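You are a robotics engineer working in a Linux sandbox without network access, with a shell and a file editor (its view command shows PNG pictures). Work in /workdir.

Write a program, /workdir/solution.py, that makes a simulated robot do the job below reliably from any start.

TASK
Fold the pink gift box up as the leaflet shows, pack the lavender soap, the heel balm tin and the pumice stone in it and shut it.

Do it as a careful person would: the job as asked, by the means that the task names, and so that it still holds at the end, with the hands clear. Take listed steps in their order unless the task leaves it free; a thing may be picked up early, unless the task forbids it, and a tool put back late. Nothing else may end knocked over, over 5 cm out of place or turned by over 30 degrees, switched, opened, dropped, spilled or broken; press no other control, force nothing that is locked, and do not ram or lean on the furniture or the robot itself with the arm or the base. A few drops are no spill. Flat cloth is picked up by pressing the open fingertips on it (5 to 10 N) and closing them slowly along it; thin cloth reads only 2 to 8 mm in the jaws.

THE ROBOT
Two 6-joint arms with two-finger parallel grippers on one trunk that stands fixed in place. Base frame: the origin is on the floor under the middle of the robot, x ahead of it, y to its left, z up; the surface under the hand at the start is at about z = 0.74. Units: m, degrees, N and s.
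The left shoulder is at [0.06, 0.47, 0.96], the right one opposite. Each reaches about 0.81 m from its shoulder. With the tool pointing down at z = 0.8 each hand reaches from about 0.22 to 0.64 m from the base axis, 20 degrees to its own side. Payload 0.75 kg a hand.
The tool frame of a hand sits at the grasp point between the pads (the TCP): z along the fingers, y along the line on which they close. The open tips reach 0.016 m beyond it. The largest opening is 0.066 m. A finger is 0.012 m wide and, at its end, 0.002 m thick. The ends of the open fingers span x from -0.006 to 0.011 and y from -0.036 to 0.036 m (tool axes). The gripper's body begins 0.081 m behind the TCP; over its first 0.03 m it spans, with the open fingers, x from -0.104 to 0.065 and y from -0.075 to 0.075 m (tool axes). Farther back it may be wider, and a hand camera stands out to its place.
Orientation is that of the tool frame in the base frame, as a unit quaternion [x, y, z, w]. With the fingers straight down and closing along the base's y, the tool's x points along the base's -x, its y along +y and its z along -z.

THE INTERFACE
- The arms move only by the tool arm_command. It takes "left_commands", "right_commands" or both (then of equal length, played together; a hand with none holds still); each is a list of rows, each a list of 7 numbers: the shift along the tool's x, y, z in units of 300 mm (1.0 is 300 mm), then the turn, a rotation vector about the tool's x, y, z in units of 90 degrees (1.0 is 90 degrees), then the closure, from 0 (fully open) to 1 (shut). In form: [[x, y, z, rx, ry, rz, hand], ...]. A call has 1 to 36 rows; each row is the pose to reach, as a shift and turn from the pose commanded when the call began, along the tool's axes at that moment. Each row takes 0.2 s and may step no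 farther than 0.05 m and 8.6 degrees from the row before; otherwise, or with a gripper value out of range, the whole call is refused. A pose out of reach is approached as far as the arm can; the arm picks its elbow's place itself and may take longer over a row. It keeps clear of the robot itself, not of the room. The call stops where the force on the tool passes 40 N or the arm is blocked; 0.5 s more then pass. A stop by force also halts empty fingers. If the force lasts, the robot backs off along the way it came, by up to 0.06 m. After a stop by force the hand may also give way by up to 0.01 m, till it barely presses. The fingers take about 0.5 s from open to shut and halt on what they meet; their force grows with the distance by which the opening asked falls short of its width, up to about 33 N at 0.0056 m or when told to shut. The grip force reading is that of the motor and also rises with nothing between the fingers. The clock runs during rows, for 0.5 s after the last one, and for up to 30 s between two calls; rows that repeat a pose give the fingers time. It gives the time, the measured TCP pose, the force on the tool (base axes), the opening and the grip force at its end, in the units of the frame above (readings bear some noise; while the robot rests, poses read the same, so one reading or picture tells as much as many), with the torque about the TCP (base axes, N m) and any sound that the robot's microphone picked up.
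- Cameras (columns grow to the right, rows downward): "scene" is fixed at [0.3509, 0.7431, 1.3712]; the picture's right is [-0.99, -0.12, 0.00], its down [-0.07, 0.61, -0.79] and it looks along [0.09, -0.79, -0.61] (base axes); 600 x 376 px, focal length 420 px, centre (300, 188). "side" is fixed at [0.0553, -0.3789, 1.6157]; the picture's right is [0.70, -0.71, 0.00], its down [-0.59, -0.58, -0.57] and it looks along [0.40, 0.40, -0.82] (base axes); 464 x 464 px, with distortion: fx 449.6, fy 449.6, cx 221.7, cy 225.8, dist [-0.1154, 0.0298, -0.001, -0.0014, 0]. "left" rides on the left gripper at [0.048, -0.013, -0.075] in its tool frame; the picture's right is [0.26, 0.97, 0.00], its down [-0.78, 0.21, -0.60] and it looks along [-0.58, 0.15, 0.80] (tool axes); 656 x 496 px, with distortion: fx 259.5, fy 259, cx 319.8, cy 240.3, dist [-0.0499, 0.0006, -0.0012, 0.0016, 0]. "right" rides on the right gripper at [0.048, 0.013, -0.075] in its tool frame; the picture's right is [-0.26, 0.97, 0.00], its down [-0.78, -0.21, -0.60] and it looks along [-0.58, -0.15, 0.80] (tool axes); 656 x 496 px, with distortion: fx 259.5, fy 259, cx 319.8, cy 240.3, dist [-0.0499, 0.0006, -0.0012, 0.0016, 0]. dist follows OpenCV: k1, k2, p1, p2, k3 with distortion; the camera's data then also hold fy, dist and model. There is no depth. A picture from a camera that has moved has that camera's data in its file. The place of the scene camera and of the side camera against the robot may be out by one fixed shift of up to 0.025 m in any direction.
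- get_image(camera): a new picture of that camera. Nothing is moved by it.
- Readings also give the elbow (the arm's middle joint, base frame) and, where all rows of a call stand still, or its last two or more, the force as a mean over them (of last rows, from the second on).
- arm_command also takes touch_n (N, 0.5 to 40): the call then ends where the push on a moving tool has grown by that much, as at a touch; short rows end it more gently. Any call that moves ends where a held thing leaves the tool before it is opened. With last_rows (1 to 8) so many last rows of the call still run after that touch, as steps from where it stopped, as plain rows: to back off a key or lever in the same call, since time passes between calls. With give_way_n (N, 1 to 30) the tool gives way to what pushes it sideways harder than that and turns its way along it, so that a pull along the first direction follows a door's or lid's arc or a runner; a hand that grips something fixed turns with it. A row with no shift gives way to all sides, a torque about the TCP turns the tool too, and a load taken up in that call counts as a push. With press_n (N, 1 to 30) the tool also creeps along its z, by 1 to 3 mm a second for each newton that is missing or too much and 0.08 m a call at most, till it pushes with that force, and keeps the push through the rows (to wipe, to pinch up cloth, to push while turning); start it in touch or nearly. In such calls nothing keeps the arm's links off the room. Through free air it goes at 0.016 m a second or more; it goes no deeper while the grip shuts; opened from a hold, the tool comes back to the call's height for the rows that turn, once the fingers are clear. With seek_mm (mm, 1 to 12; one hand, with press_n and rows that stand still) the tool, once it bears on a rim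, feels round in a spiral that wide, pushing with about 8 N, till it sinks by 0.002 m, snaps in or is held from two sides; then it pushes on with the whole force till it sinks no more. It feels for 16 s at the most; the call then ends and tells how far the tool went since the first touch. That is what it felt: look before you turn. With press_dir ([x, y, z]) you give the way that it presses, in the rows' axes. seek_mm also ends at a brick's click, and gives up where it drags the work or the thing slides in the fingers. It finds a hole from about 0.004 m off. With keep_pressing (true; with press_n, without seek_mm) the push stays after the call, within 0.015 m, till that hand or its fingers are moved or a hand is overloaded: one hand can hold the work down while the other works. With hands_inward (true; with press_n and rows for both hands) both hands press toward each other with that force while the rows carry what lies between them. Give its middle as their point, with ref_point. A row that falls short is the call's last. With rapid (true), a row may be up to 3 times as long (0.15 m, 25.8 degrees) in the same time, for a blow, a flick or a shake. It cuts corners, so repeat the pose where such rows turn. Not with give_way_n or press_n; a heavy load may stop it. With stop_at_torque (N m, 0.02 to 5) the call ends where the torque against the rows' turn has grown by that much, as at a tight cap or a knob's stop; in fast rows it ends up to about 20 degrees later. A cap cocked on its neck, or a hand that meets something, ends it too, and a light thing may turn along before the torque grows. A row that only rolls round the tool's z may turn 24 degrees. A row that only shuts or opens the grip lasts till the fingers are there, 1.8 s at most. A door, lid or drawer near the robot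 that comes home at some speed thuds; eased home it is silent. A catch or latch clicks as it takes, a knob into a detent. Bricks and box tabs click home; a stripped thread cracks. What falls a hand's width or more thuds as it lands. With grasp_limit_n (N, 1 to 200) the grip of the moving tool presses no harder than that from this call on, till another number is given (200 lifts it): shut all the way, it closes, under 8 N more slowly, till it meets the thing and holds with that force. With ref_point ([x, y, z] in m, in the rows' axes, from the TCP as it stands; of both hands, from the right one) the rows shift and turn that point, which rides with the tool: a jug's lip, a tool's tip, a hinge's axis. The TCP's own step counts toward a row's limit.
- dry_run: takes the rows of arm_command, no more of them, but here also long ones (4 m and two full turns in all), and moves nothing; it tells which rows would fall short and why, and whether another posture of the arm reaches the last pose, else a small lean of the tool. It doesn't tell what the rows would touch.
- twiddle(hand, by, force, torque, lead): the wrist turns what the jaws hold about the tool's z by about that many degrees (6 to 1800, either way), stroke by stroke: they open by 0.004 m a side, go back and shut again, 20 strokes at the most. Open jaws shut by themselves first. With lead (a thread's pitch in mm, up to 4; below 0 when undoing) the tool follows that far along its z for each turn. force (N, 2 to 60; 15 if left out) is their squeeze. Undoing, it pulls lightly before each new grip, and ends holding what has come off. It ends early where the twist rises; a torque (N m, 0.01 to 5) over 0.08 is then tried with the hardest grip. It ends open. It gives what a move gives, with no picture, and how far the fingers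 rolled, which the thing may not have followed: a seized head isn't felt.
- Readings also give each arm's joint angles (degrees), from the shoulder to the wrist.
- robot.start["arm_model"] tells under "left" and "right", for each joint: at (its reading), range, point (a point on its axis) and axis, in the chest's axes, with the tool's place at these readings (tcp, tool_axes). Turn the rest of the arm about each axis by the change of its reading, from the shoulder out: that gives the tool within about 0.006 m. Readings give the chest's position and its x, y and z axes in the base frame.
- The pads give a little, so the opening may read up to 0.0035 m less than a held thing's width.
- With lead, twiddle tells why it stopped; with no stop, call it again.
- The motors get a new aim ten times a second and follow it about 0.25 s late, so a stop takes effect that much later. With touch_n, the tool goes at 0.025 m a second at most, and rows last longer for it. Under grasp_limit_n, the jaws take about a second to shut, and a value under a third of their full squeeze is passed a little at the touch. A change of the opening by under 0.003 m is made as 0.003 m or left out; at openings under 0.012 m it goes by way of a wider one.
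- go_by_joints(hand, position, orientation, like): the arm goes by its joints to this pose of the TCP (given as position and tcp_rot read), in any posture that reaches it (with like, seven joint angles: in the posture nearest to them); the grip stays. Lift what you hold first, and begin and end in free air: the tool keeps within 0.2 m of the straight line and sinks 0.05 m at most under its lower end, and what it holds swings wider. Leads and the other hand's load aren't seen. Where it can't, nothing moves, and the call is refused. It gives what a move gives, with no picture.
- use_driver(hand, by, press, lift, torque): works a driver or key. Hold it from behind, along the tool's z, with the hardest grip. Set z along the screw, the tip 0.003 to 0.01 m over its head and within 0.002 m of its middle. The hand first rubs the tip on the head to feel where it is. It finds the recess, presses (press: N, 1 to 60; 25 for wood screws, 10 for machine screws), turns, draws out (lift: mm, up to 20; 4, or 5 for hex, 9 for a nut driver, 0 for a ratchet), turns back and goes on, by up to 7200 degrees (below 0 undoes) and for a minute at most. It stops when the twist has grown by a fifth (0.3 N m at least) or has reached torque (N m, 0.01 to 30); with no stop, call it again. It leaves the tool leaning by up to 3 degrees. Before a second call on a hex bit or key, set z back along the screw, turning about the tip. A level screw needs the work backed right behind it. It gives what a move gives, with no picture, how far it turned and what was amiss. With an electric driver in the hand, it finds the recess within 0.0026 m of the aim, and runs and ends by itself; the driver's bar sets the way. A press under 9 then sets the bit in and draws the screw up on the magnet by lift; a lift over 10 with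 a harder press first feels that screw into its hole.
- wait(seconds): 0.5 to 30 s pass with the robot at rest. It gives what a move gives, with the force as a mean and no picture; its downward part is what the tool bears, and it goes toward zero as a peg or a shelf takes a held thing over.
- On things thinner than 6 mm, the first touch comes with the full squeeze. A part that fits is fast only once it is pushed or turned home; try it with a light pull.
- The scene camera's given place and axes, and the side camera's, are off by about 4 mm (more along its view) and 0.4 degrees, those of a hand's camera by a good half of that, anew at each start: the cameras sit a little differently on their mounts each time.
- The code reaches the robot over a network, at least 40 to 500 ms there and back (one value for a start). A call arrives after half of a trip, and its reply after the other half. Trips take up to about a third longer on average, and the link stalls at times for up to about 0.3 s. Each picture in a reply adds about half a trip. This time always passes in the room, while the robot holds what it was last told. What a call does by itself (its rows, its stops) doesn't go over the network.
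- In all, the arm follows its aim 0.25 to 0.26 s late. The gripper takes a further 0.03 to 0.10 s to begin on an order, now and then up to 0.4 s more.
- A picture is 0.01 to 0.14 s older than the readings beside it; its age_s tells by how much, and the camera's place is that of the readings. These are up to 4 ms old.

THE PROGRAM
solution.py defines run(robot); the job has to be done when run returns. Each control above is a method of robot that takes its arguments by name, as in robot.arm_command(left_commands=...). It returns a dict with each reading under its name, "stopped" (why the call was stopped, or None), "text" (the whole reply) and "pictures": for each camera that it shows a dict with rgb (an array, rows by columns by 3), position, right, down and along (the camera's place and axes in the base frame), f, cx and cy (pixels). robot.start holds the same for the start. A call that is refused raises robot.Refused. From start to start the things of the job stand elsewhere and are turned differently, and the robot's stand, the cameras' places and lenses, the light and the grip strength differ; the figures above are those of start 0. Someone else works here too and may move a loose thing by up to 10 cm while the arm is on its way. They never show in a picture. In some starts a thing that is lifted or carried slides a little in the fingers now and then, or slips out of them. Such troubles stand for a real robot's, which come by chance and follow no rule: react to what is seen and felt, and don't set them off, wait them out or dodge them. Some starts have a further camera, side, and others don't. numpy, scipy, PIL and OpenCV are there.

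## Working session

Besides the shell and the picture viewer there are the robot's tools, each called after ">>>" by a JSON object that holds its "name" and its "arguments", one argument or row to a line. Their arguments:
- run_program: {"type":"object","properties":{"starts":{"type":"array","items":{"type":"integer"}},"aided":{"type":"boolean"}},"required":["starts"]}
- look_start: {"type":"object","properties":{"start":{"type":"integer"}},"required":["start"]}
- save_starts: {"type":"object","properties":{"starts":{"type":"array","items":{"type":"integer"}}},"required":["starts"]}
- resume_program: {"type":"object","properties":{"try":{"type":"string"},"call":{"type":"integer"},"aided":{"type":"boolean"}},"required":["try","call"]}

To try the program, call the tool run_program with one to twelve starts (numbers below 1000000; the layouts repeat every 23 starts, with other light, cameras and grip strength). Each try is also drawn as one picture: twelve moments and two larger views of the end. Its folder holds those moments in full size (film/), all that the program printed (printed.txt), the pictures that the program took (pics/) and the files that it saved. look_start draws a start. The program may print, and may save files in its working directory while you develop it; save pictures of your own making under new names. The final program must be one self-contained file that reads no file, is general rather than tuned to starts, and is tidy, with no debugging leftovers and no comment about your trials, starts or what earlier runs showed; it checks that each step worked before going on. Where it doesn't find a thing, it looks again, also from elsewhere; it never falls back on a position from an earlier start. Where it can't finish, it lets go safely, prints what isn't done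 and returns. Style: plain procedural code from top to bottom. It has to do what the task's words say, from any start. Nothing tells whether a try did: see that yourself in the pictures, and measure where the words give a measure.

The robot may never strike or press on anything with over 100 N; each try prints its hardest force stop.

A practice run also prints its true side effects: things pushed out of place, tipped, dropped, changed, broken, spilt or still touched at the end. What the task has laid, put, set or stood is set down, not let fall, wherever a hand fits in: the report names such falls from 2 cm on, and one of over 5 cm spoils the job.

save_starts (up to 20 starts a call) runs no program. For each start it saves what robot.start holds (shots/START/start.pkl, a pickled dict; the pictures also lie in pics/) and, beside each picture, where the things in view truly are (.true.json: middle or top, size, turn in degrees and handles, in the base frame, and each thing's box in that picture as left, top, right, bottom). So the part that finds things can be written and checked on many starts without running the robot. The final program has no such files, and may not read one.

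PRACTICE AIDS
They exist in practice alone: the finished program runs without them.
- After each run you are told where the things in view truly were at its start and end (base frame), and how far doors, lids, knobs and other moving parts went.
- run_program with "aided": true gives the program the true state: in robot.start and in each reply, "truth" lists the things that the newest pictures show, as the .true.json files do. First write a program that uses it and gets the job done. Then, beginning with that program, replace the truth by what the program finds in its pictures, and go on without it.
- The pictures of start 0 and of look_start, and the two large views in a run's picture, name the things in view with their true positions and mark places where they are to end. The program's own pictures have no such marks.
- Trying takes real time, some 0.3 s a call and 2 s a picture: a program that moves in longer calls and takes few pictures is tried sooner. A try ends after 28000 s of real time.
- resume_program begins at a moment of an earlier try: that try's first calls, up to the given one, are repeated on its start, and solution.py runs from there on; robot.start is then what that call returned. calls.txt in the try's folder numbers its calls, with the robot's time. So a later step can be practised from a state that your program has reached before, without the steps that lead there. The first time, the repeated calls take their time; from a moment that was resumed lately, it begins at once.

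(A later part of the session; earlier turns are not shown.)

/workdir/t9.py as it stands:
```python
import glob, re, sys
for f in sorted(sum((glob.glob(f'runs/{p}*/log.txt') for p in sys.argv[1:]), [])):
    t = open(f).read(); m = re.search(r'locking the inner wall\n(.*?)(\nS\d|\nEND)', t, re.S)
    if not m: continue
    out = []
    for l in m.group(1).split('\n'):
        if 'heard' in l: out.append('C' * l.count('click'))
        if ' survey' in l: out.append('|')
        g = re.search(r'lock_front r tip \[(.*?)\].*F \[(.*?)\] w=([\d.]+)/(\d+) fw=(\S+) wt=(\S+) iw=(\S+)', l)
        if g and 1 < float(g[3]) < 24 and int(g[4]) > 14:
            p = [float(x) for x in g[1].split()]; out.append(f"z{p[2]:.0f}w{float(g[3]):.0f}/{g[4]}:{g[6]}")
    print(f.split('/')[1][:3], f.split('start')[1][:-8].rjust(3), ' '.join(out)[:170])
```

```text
truly, at the end (base frame, m): pink gift box middle [0.383, -0.03, 0.741], turned 1.0 degrees; lavender soap middle [0.382, 0.0, 0.755], turned 1.0 degrees; pink gift box inside top [0.382, -0.028, 0.743], turned 1.0 degrees; heel balm tin middle [0.34, -0.053, 0.755], turned -106.0 degrees; pumice stone middle [0.42, -0.053, 0.754], turned -2.0 degrees; pink gift box wall top middle [0.383, -0.104, 0.79], turned to 90.4 degrees (shut 90.0, open 0.0); pink gift box front wall middle [0.383, -0.107, 0.766], turned to 89.4 degrees (shut 90.0, open 0.0); pink gift box lid flap middle [0.383, -0.095, 0.769], turned to 86.8 degrees (shut 90.0, open 0.0); pink gift box inner wall middle [0.383, -0.1, 0.766], turned to 88.7 degrees (shut 90.0, open 0.0); pink gift box right front ear middle [0.446, -0.103, 0.766], turned to 89.6 degrees (shut 90.0, open 0.0); pink gift box left front ear middle [0.321, -0.104, 0.766], turned to 89.6 degrees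 (shut 90.0, open 0.0); pink gift box lid middle [0.382, -0.023, 0.789], turned to 92.8 degrees (shut 90.0, open 0.0); pink gift box right lid wing middle [0.466, -0.025, 0.771], turned to 100.8 degrees (shut 90.0, open 0.0); pink gift box left lid wing middle [0.297, -0.027, 0.771], turned to 95.4 degrees (shut 90.0, open 0.0); pink gift box right side middle [0.474, -0.029, 0.766], turned to 89.6 degrees (shut 90.0, open 0.0); pink gift box left side middle [0.291, -0.031, 0.766], turned to 89.7 degrees (shut 90.0, open 0.0)
truly, parts that move: pink gift box left side turns from 90 (shut) to 0 (open) degrees: 0 at the start, 0 to 146.3 on the way, 89.7 at the end; pink gift box left back ear turns from 90 (shut) to 0 (open) degrees: 0 at the start, -27.9 to 148.1 on the way, 90 at the end; pink gift box back wall turns from 90 (shut) to 0 (open) degrees: -0 at the start, -1.6 to 90.5 on the way, 90.5 at the end; pink gift box left front ear turns from 90 (shut) to 0 (open) degrees: -0 at the start, -27.9 to 147.8 on the way, 89.6 at the end; pink gift box left lid wing turns from 90 (shut) to 0 (open) degrees: 0 at the start, 0 to 162 on the way, 95.4 at the end; pink gift box front wall turns from 90 (shut) to 0 (open) degrees: -0 at the start, -0 to 90.7 on the way, 89.4 at the end; pink gift box lid turns from 90 (shut) to 0 (open) degrees: -0 at the start, -0.8 to 92.8 on the way, 92.8 at the end; pink gift box wall top turns from 90 (shut) to 0 (open) degrees: -0 at the start, -0 to 97.9 on the way, 90.4 at the end
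The box is folded, packed and shut.

start 166: the program ran to its end; ended at 1024 s after 527 calls; force stops 0; side effects: none; picture: runs/065_start166/film.png
truly, at the start (base frame, m): pink gift box middle [0.349, 0.043, 0.741], turned -1.0 degrees; lavender soap middle [0.567, -0.251, 0.752], turned -123.0 degrees; pink gift box inside top [0.349, 0.045, 0.743], turned -1.0 degrees; heel balm tin middle [0.433, -0.281, 0.752], turned -121.0 degrees; pumice stone middle [0.312, -0.223, 0.751], turned -64.0 degrees; pink gift box back wall middle [0.351, 0.144, 0.741], turned to -0.0 degrees (shut 90.0, open 0.0); pink gift box left side middle [0.233, 0.046, 0.741], turned to -0.0 degrees (shut 90.0, open 0.0); pink gift box left back ear middle [0.236, 0.146, 0.741], turned to 0.0 degrees (shut 90.0, open 0.0); pink gift box right side middle [0.465, 0.041, 0.741], turned to 0.0 degrees (shut 90.0, open 0.0); pink gift box right back ear middle [0.466, 0.141, 0.741], turned to 0.0 degrees (shut 90.0, open 0.0); pink gift box front wall middle [0.347, -0.057, 0.741], turned to -0.0 degrees (shut 90.0, open 0.0); pink gift box lid middle [0.353, 0.24, 0.741], turned to 0.0 degrees (shut 90.0, open 0.0); pink gift box wall top middle [0.346, -0.085, 0.741], turned to -0.0 degrees (shut 90.0, open 0.0); pink gift box left front ear middle [0.231, -0.057, 0.741], turned to -0.0 degrees (shut 90.0, open 0.0); pink gift box left lid wing middle [0.248, 0.245, 0.741], turned to 0.0 degrees (shut 90.0, open 0.0); pink gift box right front ear middle [0.462, -0.061, 0.741], turned to -0.0 degrees (shut 90.0, open 0.0)
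truly, at the end (base frame, m): pink gift box middle [0.381, -0.031, 0.741], turned 1.0 degrees; lavender soap middle [0.377, -0.001, 0.755], turned 1.0 degrees; pink gift box inside top [0.381, -0.029, 0.743], turned 1.0 degrees; heel balm tin middle [0.333, -0.053, 0.755], turned -120.0 degrees; pumice stone middle [0.417, -0.054, 0.754], turned 0.0 degrees; pink gift box wall top middle [0.382, -0.104, 0.789], turned to 92.4 degrees (shut 90.0, open 0.0); pink gift box front wall middle [0.382, -0.108, 0.766], turned to 89.4 degrees (shut 90.0, open 0.0); pink gift box inner wall middle [0.382, -0.1, 0.766], turned to 86.7 degrees (shut 90.0, open 0.0); pink gift box lid flap middle [0.382, -0.096, 0.768], turned to 86.2 degrees (shut 90.0, open 0.0); pink gift box right front ear middle [0.444, -0.103, 0.766], turned to 89.6 degrees (shut 90.0, open 0.0); pink gift box left front ear middle [0.32, -0.105, 0.766], turned to 89.6 degrees (shut 90.0, open 0.0); pink gift box lid middle [0.381, -0.024, 0.788], turned to 93.5 degrees (shut 90.0, open 0.0); pink gift box right lid wing middle [0.467, -0.025, 0.77], turned to 93.7 degrees (shut 90.0, open 0.0); pink gift box right side middle [0.473, -0.029, 0.766], turned to 89.6 degrees (shut 90.0, open 0.0); pink gift box back wall middle [0.38, 0.047, 0.766], turned to 87.4 degrees (shut 90.0, open 0.0); pink gift box left lid wing middle [0.294, -0.028, 0.77], turned to 91.0 degrees (shut 90.0, open 0.0)
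truly, parts that move: pink gift box back wall turns from 90 (shut) to 0 (open) degrees: -0 at the start, -1.3 to 90.5 on the way, 87.4 at the end; pink gift box left side turns from 90 (shut) to 0 (open) degrees: -0 at the start, -0 to 146.9 on the way, 89.6 at the end; pink gift box left back ear turns from 90 (shut) to 0 (open) degrees: 0 at the start, -28.4 to 147.8 on the way, 90 at the end; pink gift box right side turns from 90 (shut) to 0 (open) degrees: 0 at the start, 0 to 142.2 on the way, 89.6 at the end; pink gift box right back ear turns from 90 (shut) to 0 (open) degrees: 0 at the start, -17.1 to 145.6 on the way, 90 at the end; pink gift box front wall turns from 90 (shut) to 0 (open) degrees: -0 at the start, -0.1 to 90.6 on the way, 89.4 at the end; pink gift box lid turns from 90 (shut) to 0 (open) degrees: 0 at the start, -2 to 93.5 on the way, 93.5 at the end; pink gift box wall top turns from 90 (shut) to 0 (open) degrees: -0 at the start, -0 to 98 on the way, 92.4 at the end
The box is folded, packed and shut.

start 169: the program ran to its end; ended at 1023 s after 536 calls; force stops 0; side effects: none; picture: runs/065_start169/film.png
truly, at the start (base frame, m): pink gift box middle [0.356, -0.052, 0.741], turned 14.0 degrees; lavender soap middle [0.522, -0.252, 0.752], turned -96.0 degrees; pink gift box inside top [0.356, -0.05, 0.743], turned 14.0 degrees; heel balm tin middle [0.436, -0.294, 0.752], turned -84.0 degrees; pumice stone middle [0.364, -0.29, 0.751], turned -90.0 degrees; pink gift box back wall middle [0.332, 0.046, 0.741], turned to -0.0 degrees (shut 90.0, open 0.0); pink gift box right back ear middle [0.444, 0.073, 0.741], turned to 0.0 degrees (shut 90.0, open 0.0); pink gift box lid middle [0.308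, 0.138, 0.741], turned to -0.0 degrees (shut 90.0, open 0.0); pink gift box right side middle [0.468, -0.024, 0.741], turned to 0.0 degrees (shut 90.0, open 0.0); pink gift box left back ear middle [0.22, 0.017, 0.741], turned to 0.0 degrees (shut 90.0, open 0.0); pink gift box left side middle [0.244, -0.08, 0.741], turned to 0.0 degrees (shut 90.0, open 0.0); pink gift box right lid wing middle [0.41, 0.167, 0.741], turned to 0.0 degrees (shut 90.0, open 0.0); pink gift box front wall middle [0.38, -0.15, 0.741], turned to -0.0 degrees (shut 90.0, open 0.0); pink gift box left lid wing middle [0.205, 0.116, 0.741], turned to 0.0 degrees (shut 90.0, open 0.0); pink gift box inner wall middle [0.394, -0.202, 0.741], turned to -0.0 degrees (shut 90.0, open 0.0); pink gift box wall top middle [0.387, -0.176, 0.741], turned to -0.0 degrees (shut 90.0, open 0.0)
truly, at the end (base frame, m): pink gift box middle [0.377, -0.022, 0.741], turned 1.0 degrees; lavender soap middle [0.377, 0.006, 0.755], turned 0.0 degrees; pink gift box inside top [0.377, -0.021, 0.743], turned 1.0 degrees; heel balm tin middle [0.333, -0.045, 0.755], turned -83.0 degrees; pumice stone middle [0.416, -0.045, 0.754], turned 1.0 degrees; pink gift box wall top middle [0.378, -0.096, 0.789], turned to 92.2 degrees (shut 90.0, open 0.0); pink gift box front wall middle [0.379, -0.099, 0.766], turned to 89.4 degrees (shut 90.0, open 0.0); pink gift box lid flap middle [0.378, -0.087, 0.77], turned to 86.9 degrees (shut 90.0, open 0.0); pink gift box inner wall middle [0.378, -0.092, 0.766], turned to 86.9 degrees (shut 90.0, open 0.0); pink gift box right front ear middle [0.441, -0.095, 0.766], turned to 89.6 degrees (shut 90.0, open 0.0); pink gift box left front ear middle [0.316, -0.097, 0.766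], turned to 89.6 degrees (shut 90.0, open 0.0); pink gift box lid middle [0.377, -0.015, 0.789], turned to 92.7 degrees (shut 90.0, open 0.0); pink gift box right lid wing middle [0.462, -0.017, 0.771], turned to 97.5 degrees (shut 90.0, open 0.0); pink gift box back wall middle [0.376, 0.055, 0.766], turned to 87.4 degrees (shut 90.0, open 0.0); pink gift box left lid wing middle [0.291, -0.02, 0.771], turned to 92.5 degrees (shut 90.0, open 0.0); pink gift box right side middle [0.469, -0.021, 0.766], turned to 89.8 degrees (shut 90.0, open 0.0)
truly, parts that move: pink gift box back wall turns from 90 (shut) to 0 (open) degrees: -0 at the start, -2.1 to 90.5 on the way, 87.4 at the end; pink gift box right back ear turns from 90 (shut) to 0 (open) degrees: 0 at the start, -22.3 to 146.7 on the way, 90 at the end; pink gift box lid turns from 90 (shut) to 0 (open) degrees: -0 at the start, -1.3 to 92.7 on the way, 92.7 at the end; pink gift box right side turns from 90 (shut) to 0 (open) degrees: 0 at the start, 0 to 144.2 on the way, 89.8 at the end; pink gift box left back ear turns from 90 (shut) to 0 (open) degrees: 0 at the start, -32.9 to 147.3 on the way, 90 at the end; pink gift box left side turns from 90 (shut) to 0 (open) degrees: 0 at the start, 0 to 147.9 on the way, 89.7 at the end; pink gift box right lid wing turns from 90 (shut) to 0 (open) degrees: 0 at the start, 0 to 166.5 on the way, 97.5 at the end; pink gift box front wall turns from 90 (shut) to 0 (open) degrees: -0 at the start, -0 to 90.8 on the way, 89.4 at the end
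The box is folded, packed and shut.

start 171: the program ran to its end; ended at 900 s after 501 calls; force stops 0; side effects: none; picture: runs/065_start171/film.png
truly, at the start (base frame, m): pink gift box middle [0.429, -0.029, 0.741], turned 13.0 degrees; lavender soap middle [0.584, -0.234, 0.752], turned -113.0 degrees; pink gift box inside top [0.429, -0.027, 0.743], turned 13.0 degrees; heel balm tin middle [0.494, -0.282, 0.752], turned -65.0 degrees; pumice stone middle [0.357, -0.305, 0.751], turned -113.0 degrees; pink gift box left front ear middle [0.34, -0.155, 0.741], turned to -0.0 degrees (shut 90.0, open 0.0); pink gift box back wall middle [0.406, 0.069, 0.741], turned to -0.0 degrees (shut 90.0, open 0.0); pink gift box left back ear middle [0.294, 0.042, 0.741], turned to 0.0 degrees (shut 90.0, open 0.0); pink gift box inner wall middle [0.465, -0.18, 0.741], turned to 0.0 degrees (shut 90.0, open 0.0); pink gift box wall top middle [0.459, -0.154, 0.741], turned to -0.0 degrees (shut 90.0, open 0.0); pink gift box left lid wing middle [0.281, 0.141, 0.741], turned to 0.0 degrees (shut 90.0, open 0.0); pink gift box lid middle [0.385, 0.162, 0.741], turned to 0.0 degrees (shut 90.0, open 0.0); pink gift box left side middle [0.317, -0.055, 0.741], turned to 0.0 degrees (shut 90.0, open 0.0); pink gift box front wall middle [0.452, -0.127, 0.741], turned to -0.0 degrees (shut 90.0, open 0.0); pink gift box right back ear middle [0.519, 0.095, 0.741], turned to 0.0 degrees (shut 90.0, open 0.0); pink gift box right lid wing middle [0.487, 0.189, 0.741], turned to 0.0 degrees (shut 90.0, open 0.0)
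truly, at the end (base frame, m): pink gift box middle [0.381, -0.034, 0.741], turned 0.0 degrees; lavender soap middle [0.384, -0.001, 0.755], turned 1.0 degrees; pink gift box inside top [0.381, -0.032, 0.743], turned 0.0 degrees; heel balm tin middle [0.336, -0.055, 0.755], turned -65.0 degrees; pumice stone middle [0.421, -0.057, 0.754], turned -4.0 degrees; pink gift box wall top middle [0.382, -0.107, 0.789], turned to 90.8 degrees (shut 90.0, open 0.0); pink gift box front wall middle [0.382, -0.111, 0.766], turned to 89.4 degrees (shut 90.0, open 0.0); pink gift box inner wall middle [0.382, -0.103, 0.766], turned to 88.3 degrees (shut 90.0, open 0.0); pink gift box lid flap middle [0.382, -0.099, 0.765], turned to 85.2 degrees (shut 90.0, open 0.0); pink gift box right front ear middle [0.444, -0.107, 0.766], turned to 89.6 degrees (shut 90.0, open 0.0); pink gift box left front ear middle [0.319, -0.108, 0.766], turned to 89.6 degrees (shut 90.0, open 0.0); pink gift box lid middle [0.381, -0.027, 0.787], turned to 94.5 degrees (shut 90.0, open 0.0); pink gift box right lid wing middle [0.467, -0.028, 0.769], turned to 91.7 degrees (shut 90.0, open 0.0); pink gift box right side middle [0.473, -0.033, 0.766], turned to 89.9 degrees (shut 90.0, open 0.0); pink gift box left lid wing middle [0.294, -0.03, 0.769], turned to 90.4 degrees (shut 90.0, open 0.0); pink gift box left side middle [0.289, -0.034, 0.766], turned to 89.7 degrees (shut 90.0, open 0.0)
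truly, parts that move: pink gift box left front ear turns from 90 (shut) to 0 (open) degrees: -0 at the start, -27.9 to 147.8 on the way, 89.6 at the end; pink gift box back wall turns from 90 (shut) to 0 (open) degrees: -0 at the start, -0 to 90.5 on the way, 90.5 at the end; pink gift box left back ear turns from 90 (shut) to 0 (open) degrees: 0 at the start, -27.9 to 147.8 on the way, 90 at the end; pink gift box inner wall turns from 90 (shut) to 0 (open) degrees: 0 at the start, 0 to 108.8 on the way, 88.3 at the end; pink gift box wall top turns from 90 (shut) to 0 (open) degrees: -0 at the start, -0 to 98.2 on the way, 90.8 at the end; pink gift box left lid wing turns from 90 (shut) to 0 (open) degrees: 0 at the start, 0 to 154.3 on the way, 90.4 at the end; pink gift box lid turns from 90 (shut) to 0 (open) degrees: 0 at the start, -1.2 to 94.5 on the way, 94.5 at the end; pink gift box left side turns from 90 (shut) to 0 (open) degrees: 0 at the start, 0 to 146.5 on the way, 89.7 at the end
The box is folded, packed and shut.

start 172: the program ran to its end; ended at 985 s after 516 calls; force stops 0; side effects: none; picture: runs/065_start172/film.png
truly, at the start (base frame, m): pink gift box middle [0.374, -0.004, 0.741], turned 9.0 degrees; lavender soap middle [0.553, -0.231, 0.752], turned -61.0 degrees; pink gift box inside top [0.373, -0.002, 0.743], turned 9.0 degrees; heel balm tin middle [0.437, -0.299, 0.752], turned -70.0 degrees; pumice stone middle [0.34, -0.331, 0.751], turned -85.0 degrees; pink gift box back wall middle [0.358, 0.095, 0.741], turned to -0.0 degrees (shut 90.0, open 0.0); pink gift box left side middle [0.259, -0.023, 0.741], turned to 0.0 degrees (shut 90.0, open 0.0); pink gift box left back ear middle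 [0.244, 0.076, 0.741], turned to 0.0 degrees (shut 90.0, open 0.0); pink gift box right side middle [0.488, 0.014, 0.741], turned to 0.0 degrees (shut 90.0, open 0.0); pink gift box right back ear middle [0.472, 0.113, 0.741], turned to 0.0 degrees (shut 90.0, open 0.0); pink gift box front wall middle [0.39, -0.104, 0.741], turned to -0.0 degrees (shut 90.0, open 0.0); pink gift box lid middle [0.342, 0.19, 0.741], turned to 0.0 degrees (shut 90.0, open 0.0); pink gift box left lid wing middle [0.238, 0.176, 0.741], turned to 0.0 degrees (shut 90.0, open 0.0); pink gift box wall top middle [0.394, -0.131, 0.741], turned to -0.0 degrees (shut 90.0, open 0.0); pink gift box left front ear middle [0.276, -0.124, 0.741], turned to -0.0 degrees (shut 90.0, open 0.0); pink gift box right lid wing middle [0.446, 0.209, 0.741], turned to 0.0 degrees (shut 90.0, open 0.0)
truly, at the end (base frame, m): pink gift box middle [0.376, -0.031, 0.741], turned 1.0 degrees; pink gift box inside top [0.376, -0.029, 0.743], turned 1.0 degrees; heel balm tin middle [0.332, -0.052, 0.755], turned -70.0 degrees; pumice stone middle [0.414, -0.052, 0.754], turned -1.0 degrees; pink gift box wall top middle [0.377, -0.104, 0.79], turned to 90.5 degrees (shut 90.0, open 0.0); pink gift box front wall middle [0.377, -0.107, 0.766], turned to 89.4 degrees (shut 90.0, open 0.0); pink gift box inner wall middle [0.377, -0.1, 0.766], turned to 88.7 degrees (shut 90.0, open 0.0); pink gift box lid flap middle [0.377, -0.096, 0.768], turned to 86.4 degrees (shut 90.0, open 0.0); pink gift box right front ear middle [0.439, -0.103, 0.766], turned to 89.6 degrees (shut 90.0, open 0.0); pink gift box left front ear middle [0.315, -0.105, 0.766], turned to 89.6 degrees (shut 90.0, open 0.0); pink gift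 box lid middle [0.375, -0.023, 0.789], turned to 93.2 degrees (shut 90.0, open 0.0); pink gift box right lid wing middle [0.461, -0.025, 0.77], turned to 93.8 degrees (shut 90.0, open 0.0); pink gift box left lid wing middle [0.29, -0.028, 0.77], turned to 94.3 degrees (shut 90.0, open 0.0); pink gift box right side middle [0.467, -0.029, 0.766], turned to 89.7 degrees (shut 90.0, open 0.0); pink gift box back wall middle [0.374, 0.047, 0.766], turned to 87.4 degrees (shut 90.0, open 0.0); pink gift box left side middle [0.284, -0.032, 0.766], turned to 89.7 degrees (shut 90.0, open 0.0)
truly, parts that move: pink gift box back wall turns from 90 (shut) to 0 (open) degrees: -0 at the start, -2.4 to 90.5 on the way, 87.4 at the end; pink gift box left side turns from 90 (shut) to 0 (open) degrees: 0 at the start, 0 to 149.1 on the way, 89.7 at the end; pink gift box left back ear turns from 90 (shut) to 0 (open) degrees: 0 at the start, -37.8 to 147.6 on the way, 90 at the end; pink gift box right side turns from 90 (shut) to 0 (open) degrees: 0 at the start, 0 to 143.2 on the way, 89.7 at the end; pink gift box right back ear turns from 90 (shut) to 0 (open) degrees: 0 at the start, -19.5 to 146.7 on the way, 90 at the end; pink gift box front wall turns from 90 (shut) to 0 (open) degrees: -0 at the start, -0 to 90.6 on the way, 89.4 at the end; pink gift box lid turns from 90 (shut) to 0 (open) degrees: 0 at the start, -1 to 93.2 on the way, 93.2 at the end; pink gift box left lid wing turns from 90 (shut) to 0 (open) degrees: 0 at the start, 0 to 160.7 on the way, 94.3 at the end
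The box is folded, packed and shut.

start 179: the program ran to its end; ended at 1081 s after 571 calls; force stops 0; side effects: none; picture: runs/065_start179/film.png
truly, at the start (base frame, m): pink gift box middle [0.461, 0.028, 0.741], turned -8.0 degrees; lavender soap middle [0.497, -0.349, 0.752], turned -72.0 degrees; pink gift box inside top [0.461, 0.03, 0.743], turned -8.0 degrees; heel balm tin middle [0.561, -0.229, 0.752], turned -70.0 degrees; pumice stone middle [0.378, -0.257, 0.751], turned -83.0 degrees; pink gift box left side middle [0.347, 0.044, 0.741], turned to 0.0 degrees (shut 90.0, open 0.0); pink gift box left front ear middle [0.333, -0.058, 0.741], turned to -0.0 degrees (shut 90.0, open 0.0); pink gift box left back ear middle [0.36, 0.143, 0.741], turned to 0.0 degrees (shut 90.0, open 0.0); pink gift box front wall middle [0.448, -0.072, 0.741], turned to -0.0 degrees (shut 90.0, open 0.0); pink gift box back wall middle [0.475, 0.128, 0.741], turned to -0.0 degrees (shut 90.0, open 0.0); pink gift box wall top middle [0.444, -0.099, 0.741], turned to -0.0 degrees (shut 90.0, open 0.0); pink gift box inner wall middle [0.441, -0.126, 0.741], turned to 0.0 degrees (shut 90.0, open 0.0); pink gift box left lid wing middle [0.383, 0.24, 0.741], turned to 0.0 degrees (shut 90.0, open 0.0); pink gift box right side middle [0.576, 0.013, 0.741], turned to 0.0 degrees (shut 90.0, open 0.0); pink gift box lid middle [0.487, 0.223, 0.741], turned to 0.0 degrees (shut 90.0, open 0.0); pink gift box right front ear middle [0.562, -0.089, 0.741], turned to -0.0 degrees (shut 90.0, open 0.0)
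truly, at the end (base frame, m): pink gift box middle [0.378, -0.025, 0.741], turned 1.0 degrees; lavender soap middle [0.374, 0.008, 0.755], turned 1.0 degrees; pink gift box inside top [0.378, -0.023, 0.743], turned 1.0 degrees; heel balm tin middle [0.331, -0.047, 0.755], turned -69.0 degrees; pumice stone middle [0.412, -0.045, 0.754], turned 2.0 degrees; pink gift box wall top middle [0.38, -0.098, 0.79], turned to 87.3 degrees (shut 90.0, open 0.0); pink gift box front wall middle [0.38, -0.101, 0.766], turned to 89.4 degrees (shut 90.0, open 0.0); pink gift box inner wall middle [0.38, -0.094, 0.766], turned to 91.8 degrees (shut 90.0, open 0.0); pink gift box lid flap middle [0.38, -0.09, 0.769], turned to 86.5 degrees (shut 90.0, open 0.0); pink gift box right front ear middle [0.442, -0.097, 0.765], turned to 89.6 degrees (shut 90.0, open 0.0); pink gift box left front ear middle [0.317, -0.099, 0.766], turned to 89.6 degrees (shut 90.0, open 0.0); pink gift box lid middle [0.378, -0.018, 0.789], turned to 93.1 degrees (shut 90.0, open 0.0); pink gift box back wall middle [0.376, 0.053, 0.766], turned to 87.4 degrees (shut 90.0, open 0.0); pink gift box right lid wing middle [0.463, -0.018, 0.771], turned to 95.7 degrees (shut 90.0, open 0.0); pink gift box right side middle [0.469, -0.022, 0.766], turned to 90.1 degrees (shut 90.0, open 0.0); pink gift box left lid wing middle [0.292, -0.022, 0.77], turned to 92.2 degrees (shut 90.0, open 0.0)
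truly, parts that move: pink gift box left side turns from 90 (shut) to 0 (open) degrees: 0 at the start, 0 to 147.5 on the way, 89.7 at the end; pink gift box left front ear turns from 90 (shut) to 0 (open) degrees: -0 at the start, -31.2 to 147.9 on the way, 89.6 at the end; pink gift box left back ear turns from 90 (shut) to 0 (open) degrees: 0 at the start, -31.2 to 148.3 on the way, 90 at the end; pink gift box front wall turns from 90 (shut) to 0 (open) degrees: -0 at the start, -0.2 to 90.6 on the way, 89.4 at the end; pink gift box back wall turns from 90 (shut) to 0 (open) degrees: -0 at the start, -0 to 90.5 on the way, 87.4 at the end; pink gift box wall top turns from 90 (shut) to 0 (open) degrees: -0 at the start, -0 to 97.5 on the way, 87.3 at the end; pink gift box inner wall turns from 90 (shut) to 0 (open) degrees: 0 at the start, 0 to 109.3 on the way, 91.8 at the end; pink gift box left lid wing turns from 90 (shut) to 0 (open) degrees: 0 at the start, 0 to 157.2 on the way, 92.2 at the end
The box is folded, packed and shut.

start 181: the program ran to its end; ended at 1068 s after 545 calls; force stops 0; side effects: none; picture: runs/065_start181/film.png
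truly, at the start (base frame, m): pink gift box middle [0.411, 0.039, 0.741], turned 36.0 degrees; lavender soap middle [0.55, -0.282, 0.752], turned -72.0 degrees; pink gift box inside top [0.41, 0.04, 0.743], turned 36.0 degrees; heel balm tin middle [0.464, -0.224, 0.752], turned -123.0 degrees; pumice stone middle [0.335, -0.326, 0.751], turned -126.0 degrees; pink gift box back wall middle [0.352, 0.12, 0.741], turned to -0.0 degrees (shut 90.0, open 0.0); pink gift box left back ear middle [0.259, 0.051, 0.741], turned to 0.0 degrees (shut 90.0, open 0.0); pink gift box left side middle [0.318, -0.03, 0.741], turned to 0.0 degrees (shut 90.0, open 0.0); pink gift box lid middle [0.295, 0.197, 0.741], turned to -0.0 degrees (shut 90.0, open 0.0); pink gift box right back ear middle [0.445, 0.188, 0.741], turned to 0.0 degrees (shut 90.0, open 0.0); pink gift box left lid wing middle [0.209, 0.137, 0.741], turned to 0.0 degrees (shut 90.0, open 0.0); pink gift box right side middle [0.505, 0.107, 0.741], turned to 0.0 degrees (shut 90.0, open 0.0); pink gift box front wall middle [0.471, -0.042, 0.741], turned to -0.0 degrees (shut 90.0, open 0.0); pink gift box right lid wing middle [0.378, 0.262, 0.741], turned to 0.0 degrees (shut 90.0, open 0.0); pink gift box left front ear middle [0.379, -0.112, 0.741], turned to -0.0 degrees (shut 90.0, open 0.0); pink gift box wall top middle [0.487, -0.064, 0.741], turned to -0.0 degrees (shut 90.0, open 0.0)
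truly, at the end (base frame, m): pink gift box middle [0.388, -0.016, 0.741], turned 1.0 degrees; lavender soap middle [0.39, 0.013, 0.755], turned 1.0 degrees; pink gift box inside top [0.388, -0.015, 0.743], turned 1.0 degrees; heel balm tin middle [0.343, -0.04, 0.755], turned -120.0 degrees; pumice stone middle [0.426, -0.039, 0.754], turned 178.0 degrees; pink gift box wall top middle [0.389, -0.09, 0.79], turned to 85.9 degrees (shut 90.0, open 0.0); pink gift box front wall middle [0.39, -0.093, 0.766], turned to 89.4 degrees (shut 90.0, open 0.0); pink gift box inner wall middle [0.389, -0.086, 0.766], turned to 93.2 degrees (shut 90.0, open 0.0); pink gift box lid flap middle [0.389, -0.082, 0.765], turned to 85.3 degrees (shut 90.0, open 0.0); pink gift box left front ear middle [0.327, -0.091, 0.766], turned to 89.6 degrees (shut 90.0, open 0.0); pink gift box lid middle [0.388, -0.009, 0.787], turned to 94.4 degrees (shut 90.0, open 0.0); pink gift box back wall middle [0.386, 0.061, 0.766], turned to 87.5 degrees (shut 90.0, open 0.0); pink gift box right back ear middle [0.451, 0.058, 0.766], turned to 89.4 degrees (shut 90.0, open 0.0); pink gift box left back ear middle [0.322, 0.056, 0.766], turned to 89.4 degrees (shut 90.0, open 0.0); pink gift box right lid wing middle [0.472, -0.01, 0.769], turned to 98.2 degrees (shut 90.0, open 0.0); pink gift box left lid wing middle [0.301, -0.014, 0.769], turned to 90.6 degrees (shut 90.0, open 0.0)
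truly, parts that move: pink gift box back wall turns from 90 (shut) to 0 (open) degrees: -0 at the start, -1.3 to 90.5 on the way, 87.5 at the end; pink gift box left back ear turns from 90 (shut) to 0 (open) degrees: 0 at the start, -27.9 to 147.7 on the way, 89.4 at the end; pink gift box left side turns from 90 (shut) to 0 (open) degrees: 0 at the start, 0 to 146.3 on the way, 89.6 at the end; pink gift box lid turns from 90 (shut) to 0 (open) degrees: -0 at the start, -1.6 to 94.5 on the way, 94.4 at the end; pink gift box right back ear turns from 90 (shut) to 0 (open) degrees: 0 at the start, -22.4 to 145.3 on the way, 89.4 at the end; pink gift box left lid wing turns from 90 (shut) to 0 (open) degrees: 0 at the start, 0 to 153.9 on the way, 90.6 at the end; pink gift box right side turns from 90 (shut) to 0 (open) degrees: 0 at the start, 0 to 144.2 on the way, 89.7 at the end; pink gift box front wall turns from 90 (shut) to 0 (open) degrees: -0 at the start, -0.2 to 90.8 on the way, 89.4 at the end
The box is folded, packed and shut.
```

View /workdir/runs/065_start172/film.png

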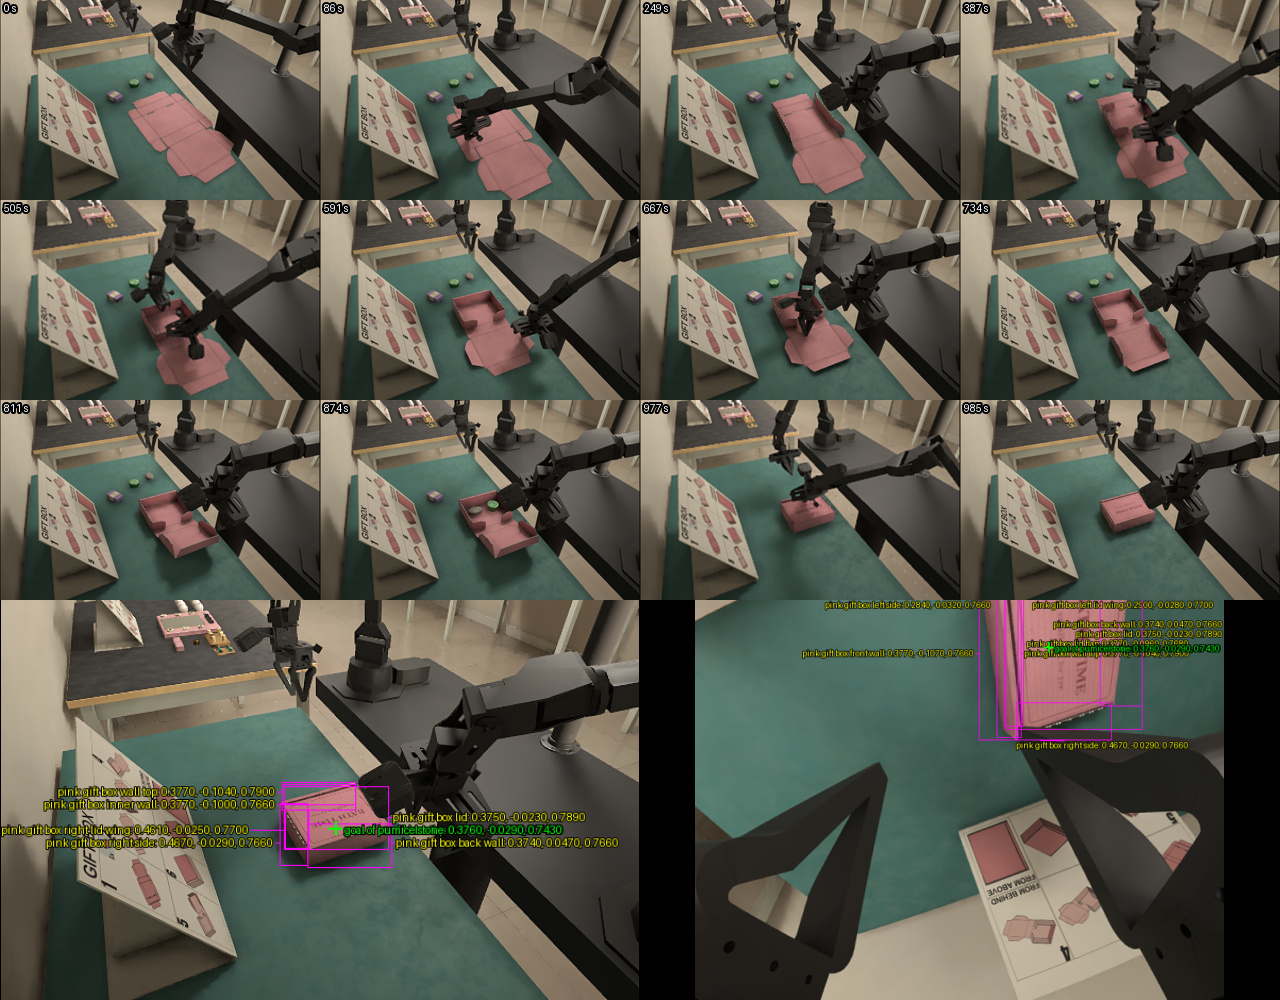

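```bash
cd /workdir && ls runs/065_start172/pics/*.png | tail -22 | xargs -n1 basename | tr '\n' ' '; echo; ls runs/065_start162/pics/*.png | tail -34 | xargs -n1 basename | tr '\n' ' '; echo; ls runs/065_start164/pics/*.png | sed -n 40,90p | xargs -n1 basename | tr '\n' ' '; echo; python3 t9.py 047 050 051 053 | cut -c1-120; cat mont.py
```

```text
479_scene.png 480_left.png 484_right.png 486_scene.png 487_left.png 488_right.png 489_right.png 494_right.png 496_right.png 502_scene.png 503_left.png 509_right.png 511_scene.png 512_left.png 513_right.png 515_scene.png 516_right.png 521_scene.png 522_left.png 544_scene.png 545_left.png 546_right.png 
482_right.png 484_scene.png 485_left.png 486_right.png 487_right.png 491_right.png 493_right.png 499_scene.png 500_left.png 504_right.png 506_scene.png 507_left.png 508_right.png 509_right.png 514_right.png 520_scene.png 521_left.png 522_right.png 523_right.png 527_right.png 529_right.png 537_scene.png 538_left.png 544_right.png 546_scene.png 547_left.png 548_right.png 550_scene.png 551_right.png 555_scene.png 556_left.png 578_scene.png 579_left.png 580_right.png 
088_right.png 089_right.png 091_right.png 094_right.png 098_right.png 101_right.png 108_scene.png 109_left.png 117_scene.png 118_left.png 119_right.png 120_right.png 121_right.png 122_left.png 124_right.png 126_right.png 129_left.png 130_right.png 131_left.png 134_left.png 136_left.png 142_left.png 145_left.png 162_scene.png 163_left.png 164_right.png 165_right.png 166_left.png 168_right.png 170_right.png 172_left.png 173_right.png 174_left.png 177_left.png 179_left.png 185_left.png 187_left.png 197_scene.png 198_right.png 203_scene.png 204_left.png 205_right.png 206_right.png 207_left.png 209_right.png 211_right.png 213_left.png 216_left.png 218_scene.png 219_left.png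 220_right.png 
047   0 z10w23/32:92 z11w9/33:72 CC z10w8/33:81 |
047  10 z13w24/31:96 z14w12/30:71 z12w8/20:78 CC z12w9/33:80 |
047  11 z12w21/20:90 z12w21/21:88 z12w11/18:70 CC z4w10/15:81 |
047  12 z14w19/24:86 z14w19/24:84 z14w9/24:70 CC z14w9/24:80 |
047  14 z10w22/28:91 z10w9/31:72 CC z10w8/31:80 |
047  15 z10w12/18:69 z9w9/25:72 CC z8w8/23:80 |
047  16 z9w8/28:71 z8w8/27:71 z8w9/29:76 CC z8w11/33:80 |
047   4 z11w12/26:70 CC z9w9/18:80 |
047   6 z12w23/23:95 z13w11/23:70 z12w10/20:70 CC z11w9/19:80 |
047   7 z7w9/26:71 z7w8/26:71 z6w9/29:77 CC z6w11/33:79 |
047   8 z10w24/22:96 z11w13/23:71 z10w10/18:70 CC z3w9/17:81 |
047   9 z10w23/25:91 z10w9/28:72 CC z10w8/28:80 |
050  17 z7w8/19:70 z6w8/19:72 CC z4w9/30:79 |
050  18 z12w23/32:96 z13w9/25:70 CC z12w8/22:80 |
050  21 z13w17/22:80 z12w17/22:79 z12w9/23:71 CC z11w9/23:80 |
050   3 z12w24/20:96 z14w20/18:89 z14w20/18:88 z14w13/20:72 z13w14/21:70 z11w9/21:75 CC z9w11/21:81 |
051  42 z10w24/29:92 z10w9/30:73 CC z9w8/32:80 |
051  43 z9w8/28:70 z9w8/28:70 z8w9/31:77 CC z8w11/34:80 |
051  45 z10w11/20:70 z10w10/18:70 CC z8w9/24:80 |
051  47 z10w22/30:88 z11w9/33:72 CC z11w8/33:80 |
051  48 z11w20/26:86 z11w9/30:72 z10w8/27:79 CC z10w9/30:80 |
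051  49 z10w11/17:69 z10w8/26:71 z9w9/28:76 CC z9w10/32:79 |
051  50 z12w10/26:70 z11w8/20:73 CC z10w9/22:80 |
051  51 z10w24/21:94 z11w11/16:70 z10w10/17:70 CC z5w9/21:80 |
051  53 z8w9/18:71 z8w8/18:73 CC z7w9/29:80 |
051  59 z9w22/27:85 z9w9/33:71 CC z9w8/33:80 |
051  61 z13w22/32:91 z14w9/32:72 CC z13w8/30:81 |
053 118 z14w2/32:-0 z14w2/33:-0 z14w3/33:5 z14w3/33:6 z14w2/33:0 z14w3/33:6 | | z14w2/33:-1 z14w2/33:-0 z14w3/33:5 z14w3
053 131 z11w22/26:92 z12w9/25:72 CC z12w8/23:80 |
import cv2,glob,numpy as np,sys
def mont(fs,cols=3,w=656,out='/workdir/v/a.png',crop=None):
    ims=[]
    for f in fs:
        im=cv2.imread(f) if isinstance(f,str) else f
        if crop: im=im[crop[1]:crop[3],crop[0]:crop[2]]
        h=int(w*0.756) if crop is None else int(w*im.shape[0]/im.shape[1])
        s=min(w/im.shape[1],h/im.shape[0]); r=cv2.resize(im,None,fx=s,fy=s,interpolation=cv2.INTER_AREA if s<1 else cv2.INTER_CUBIC)
        c=np.zeros((h,w,3),np.uint8); c[:r.shape[0],:r.shape[1]]=r[:h,:w]
        if isinstance(f,str): cv2.putText(c,f.split('/')[-1][:-4],(4,14),0,0.5,(0,255,255),1)
        ims.append(c)
    while len(ims)%cols: ims.append(ims[0]*0)
    cv2.imwrite(out,np.vstack([np.hstack(ims[i:i+cols]) for i in range(0,len(ims),cols)]))
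if __name__=='__main__':
    mont(sys.argv[3:],int(sys.argv[1]),int(sys.argv[2]))
```

```bash
cd /workdir && python3 mont.py 3 430 runs/065_start172/pics/509_right.png runs/065_start162/pics/{509,514}_right.png runs/065_start164/pics/{145_left,163_left,177_left}.png; sed -n 146,160p runs/065_start164/calls.txt | cut -c1-140
```

```text
146 217.1 s arm_command
147 217.4 s get_image
148 219.9 s arm_command
149 220.2 s get_image
150 220.7 s get_image
151 221.2 s get_image
152 226.0 s arm_command
153 226.2 s get_image
154 227.9 s arm_command
155 228.1 s get_image
156 229.4 s arm_command
157 236.5 s arm_command
158 237.7 s arm_command
159 238.7 s arm_command
160 238.9 s get_image
```

View /workdir/v/a.png

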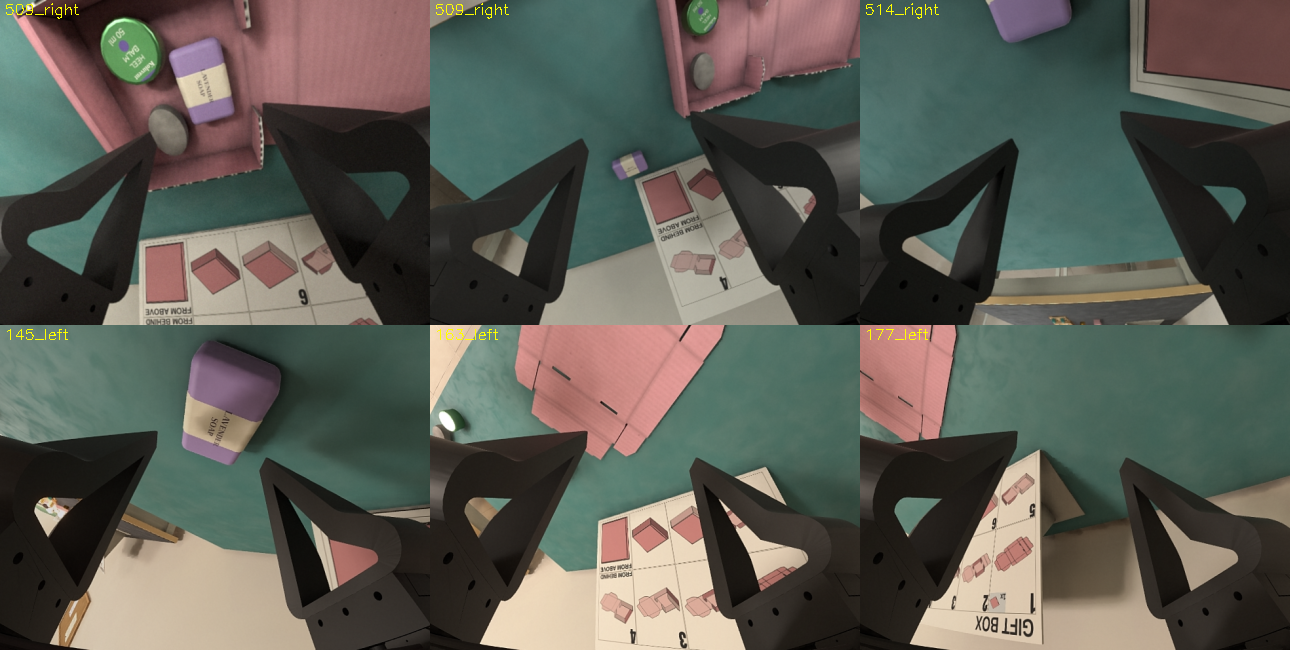

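```bash
cd /workdir && md5sum solution.py main.py && grep -n "^import\|^from" solution.py && grep -c -i "truth\|pickle\|open(" solution.py; cat runs/065_start*/printed.txt | sort | uniq -c
```

```text
90cf7f9263237a5858905655b6e03d6c  solution.py
90cf7f9263237a5858905655b6e03d6c  main.py
10:import cv2
11:import numpy as np
12:from scipy.optimize import least_squares
13:from scipy.spatial import ConvexHull
14:from scipy.spatial.transform import Rotation
0
     12 The box is folded, packed and shut.
      1 packing the lavender soap: the lavender soap is not where it was seen
      1 setting the lavender soap aside: stopped in row 6 (left hand): the held thing left the tool; the commanded pose is now the measured one
```

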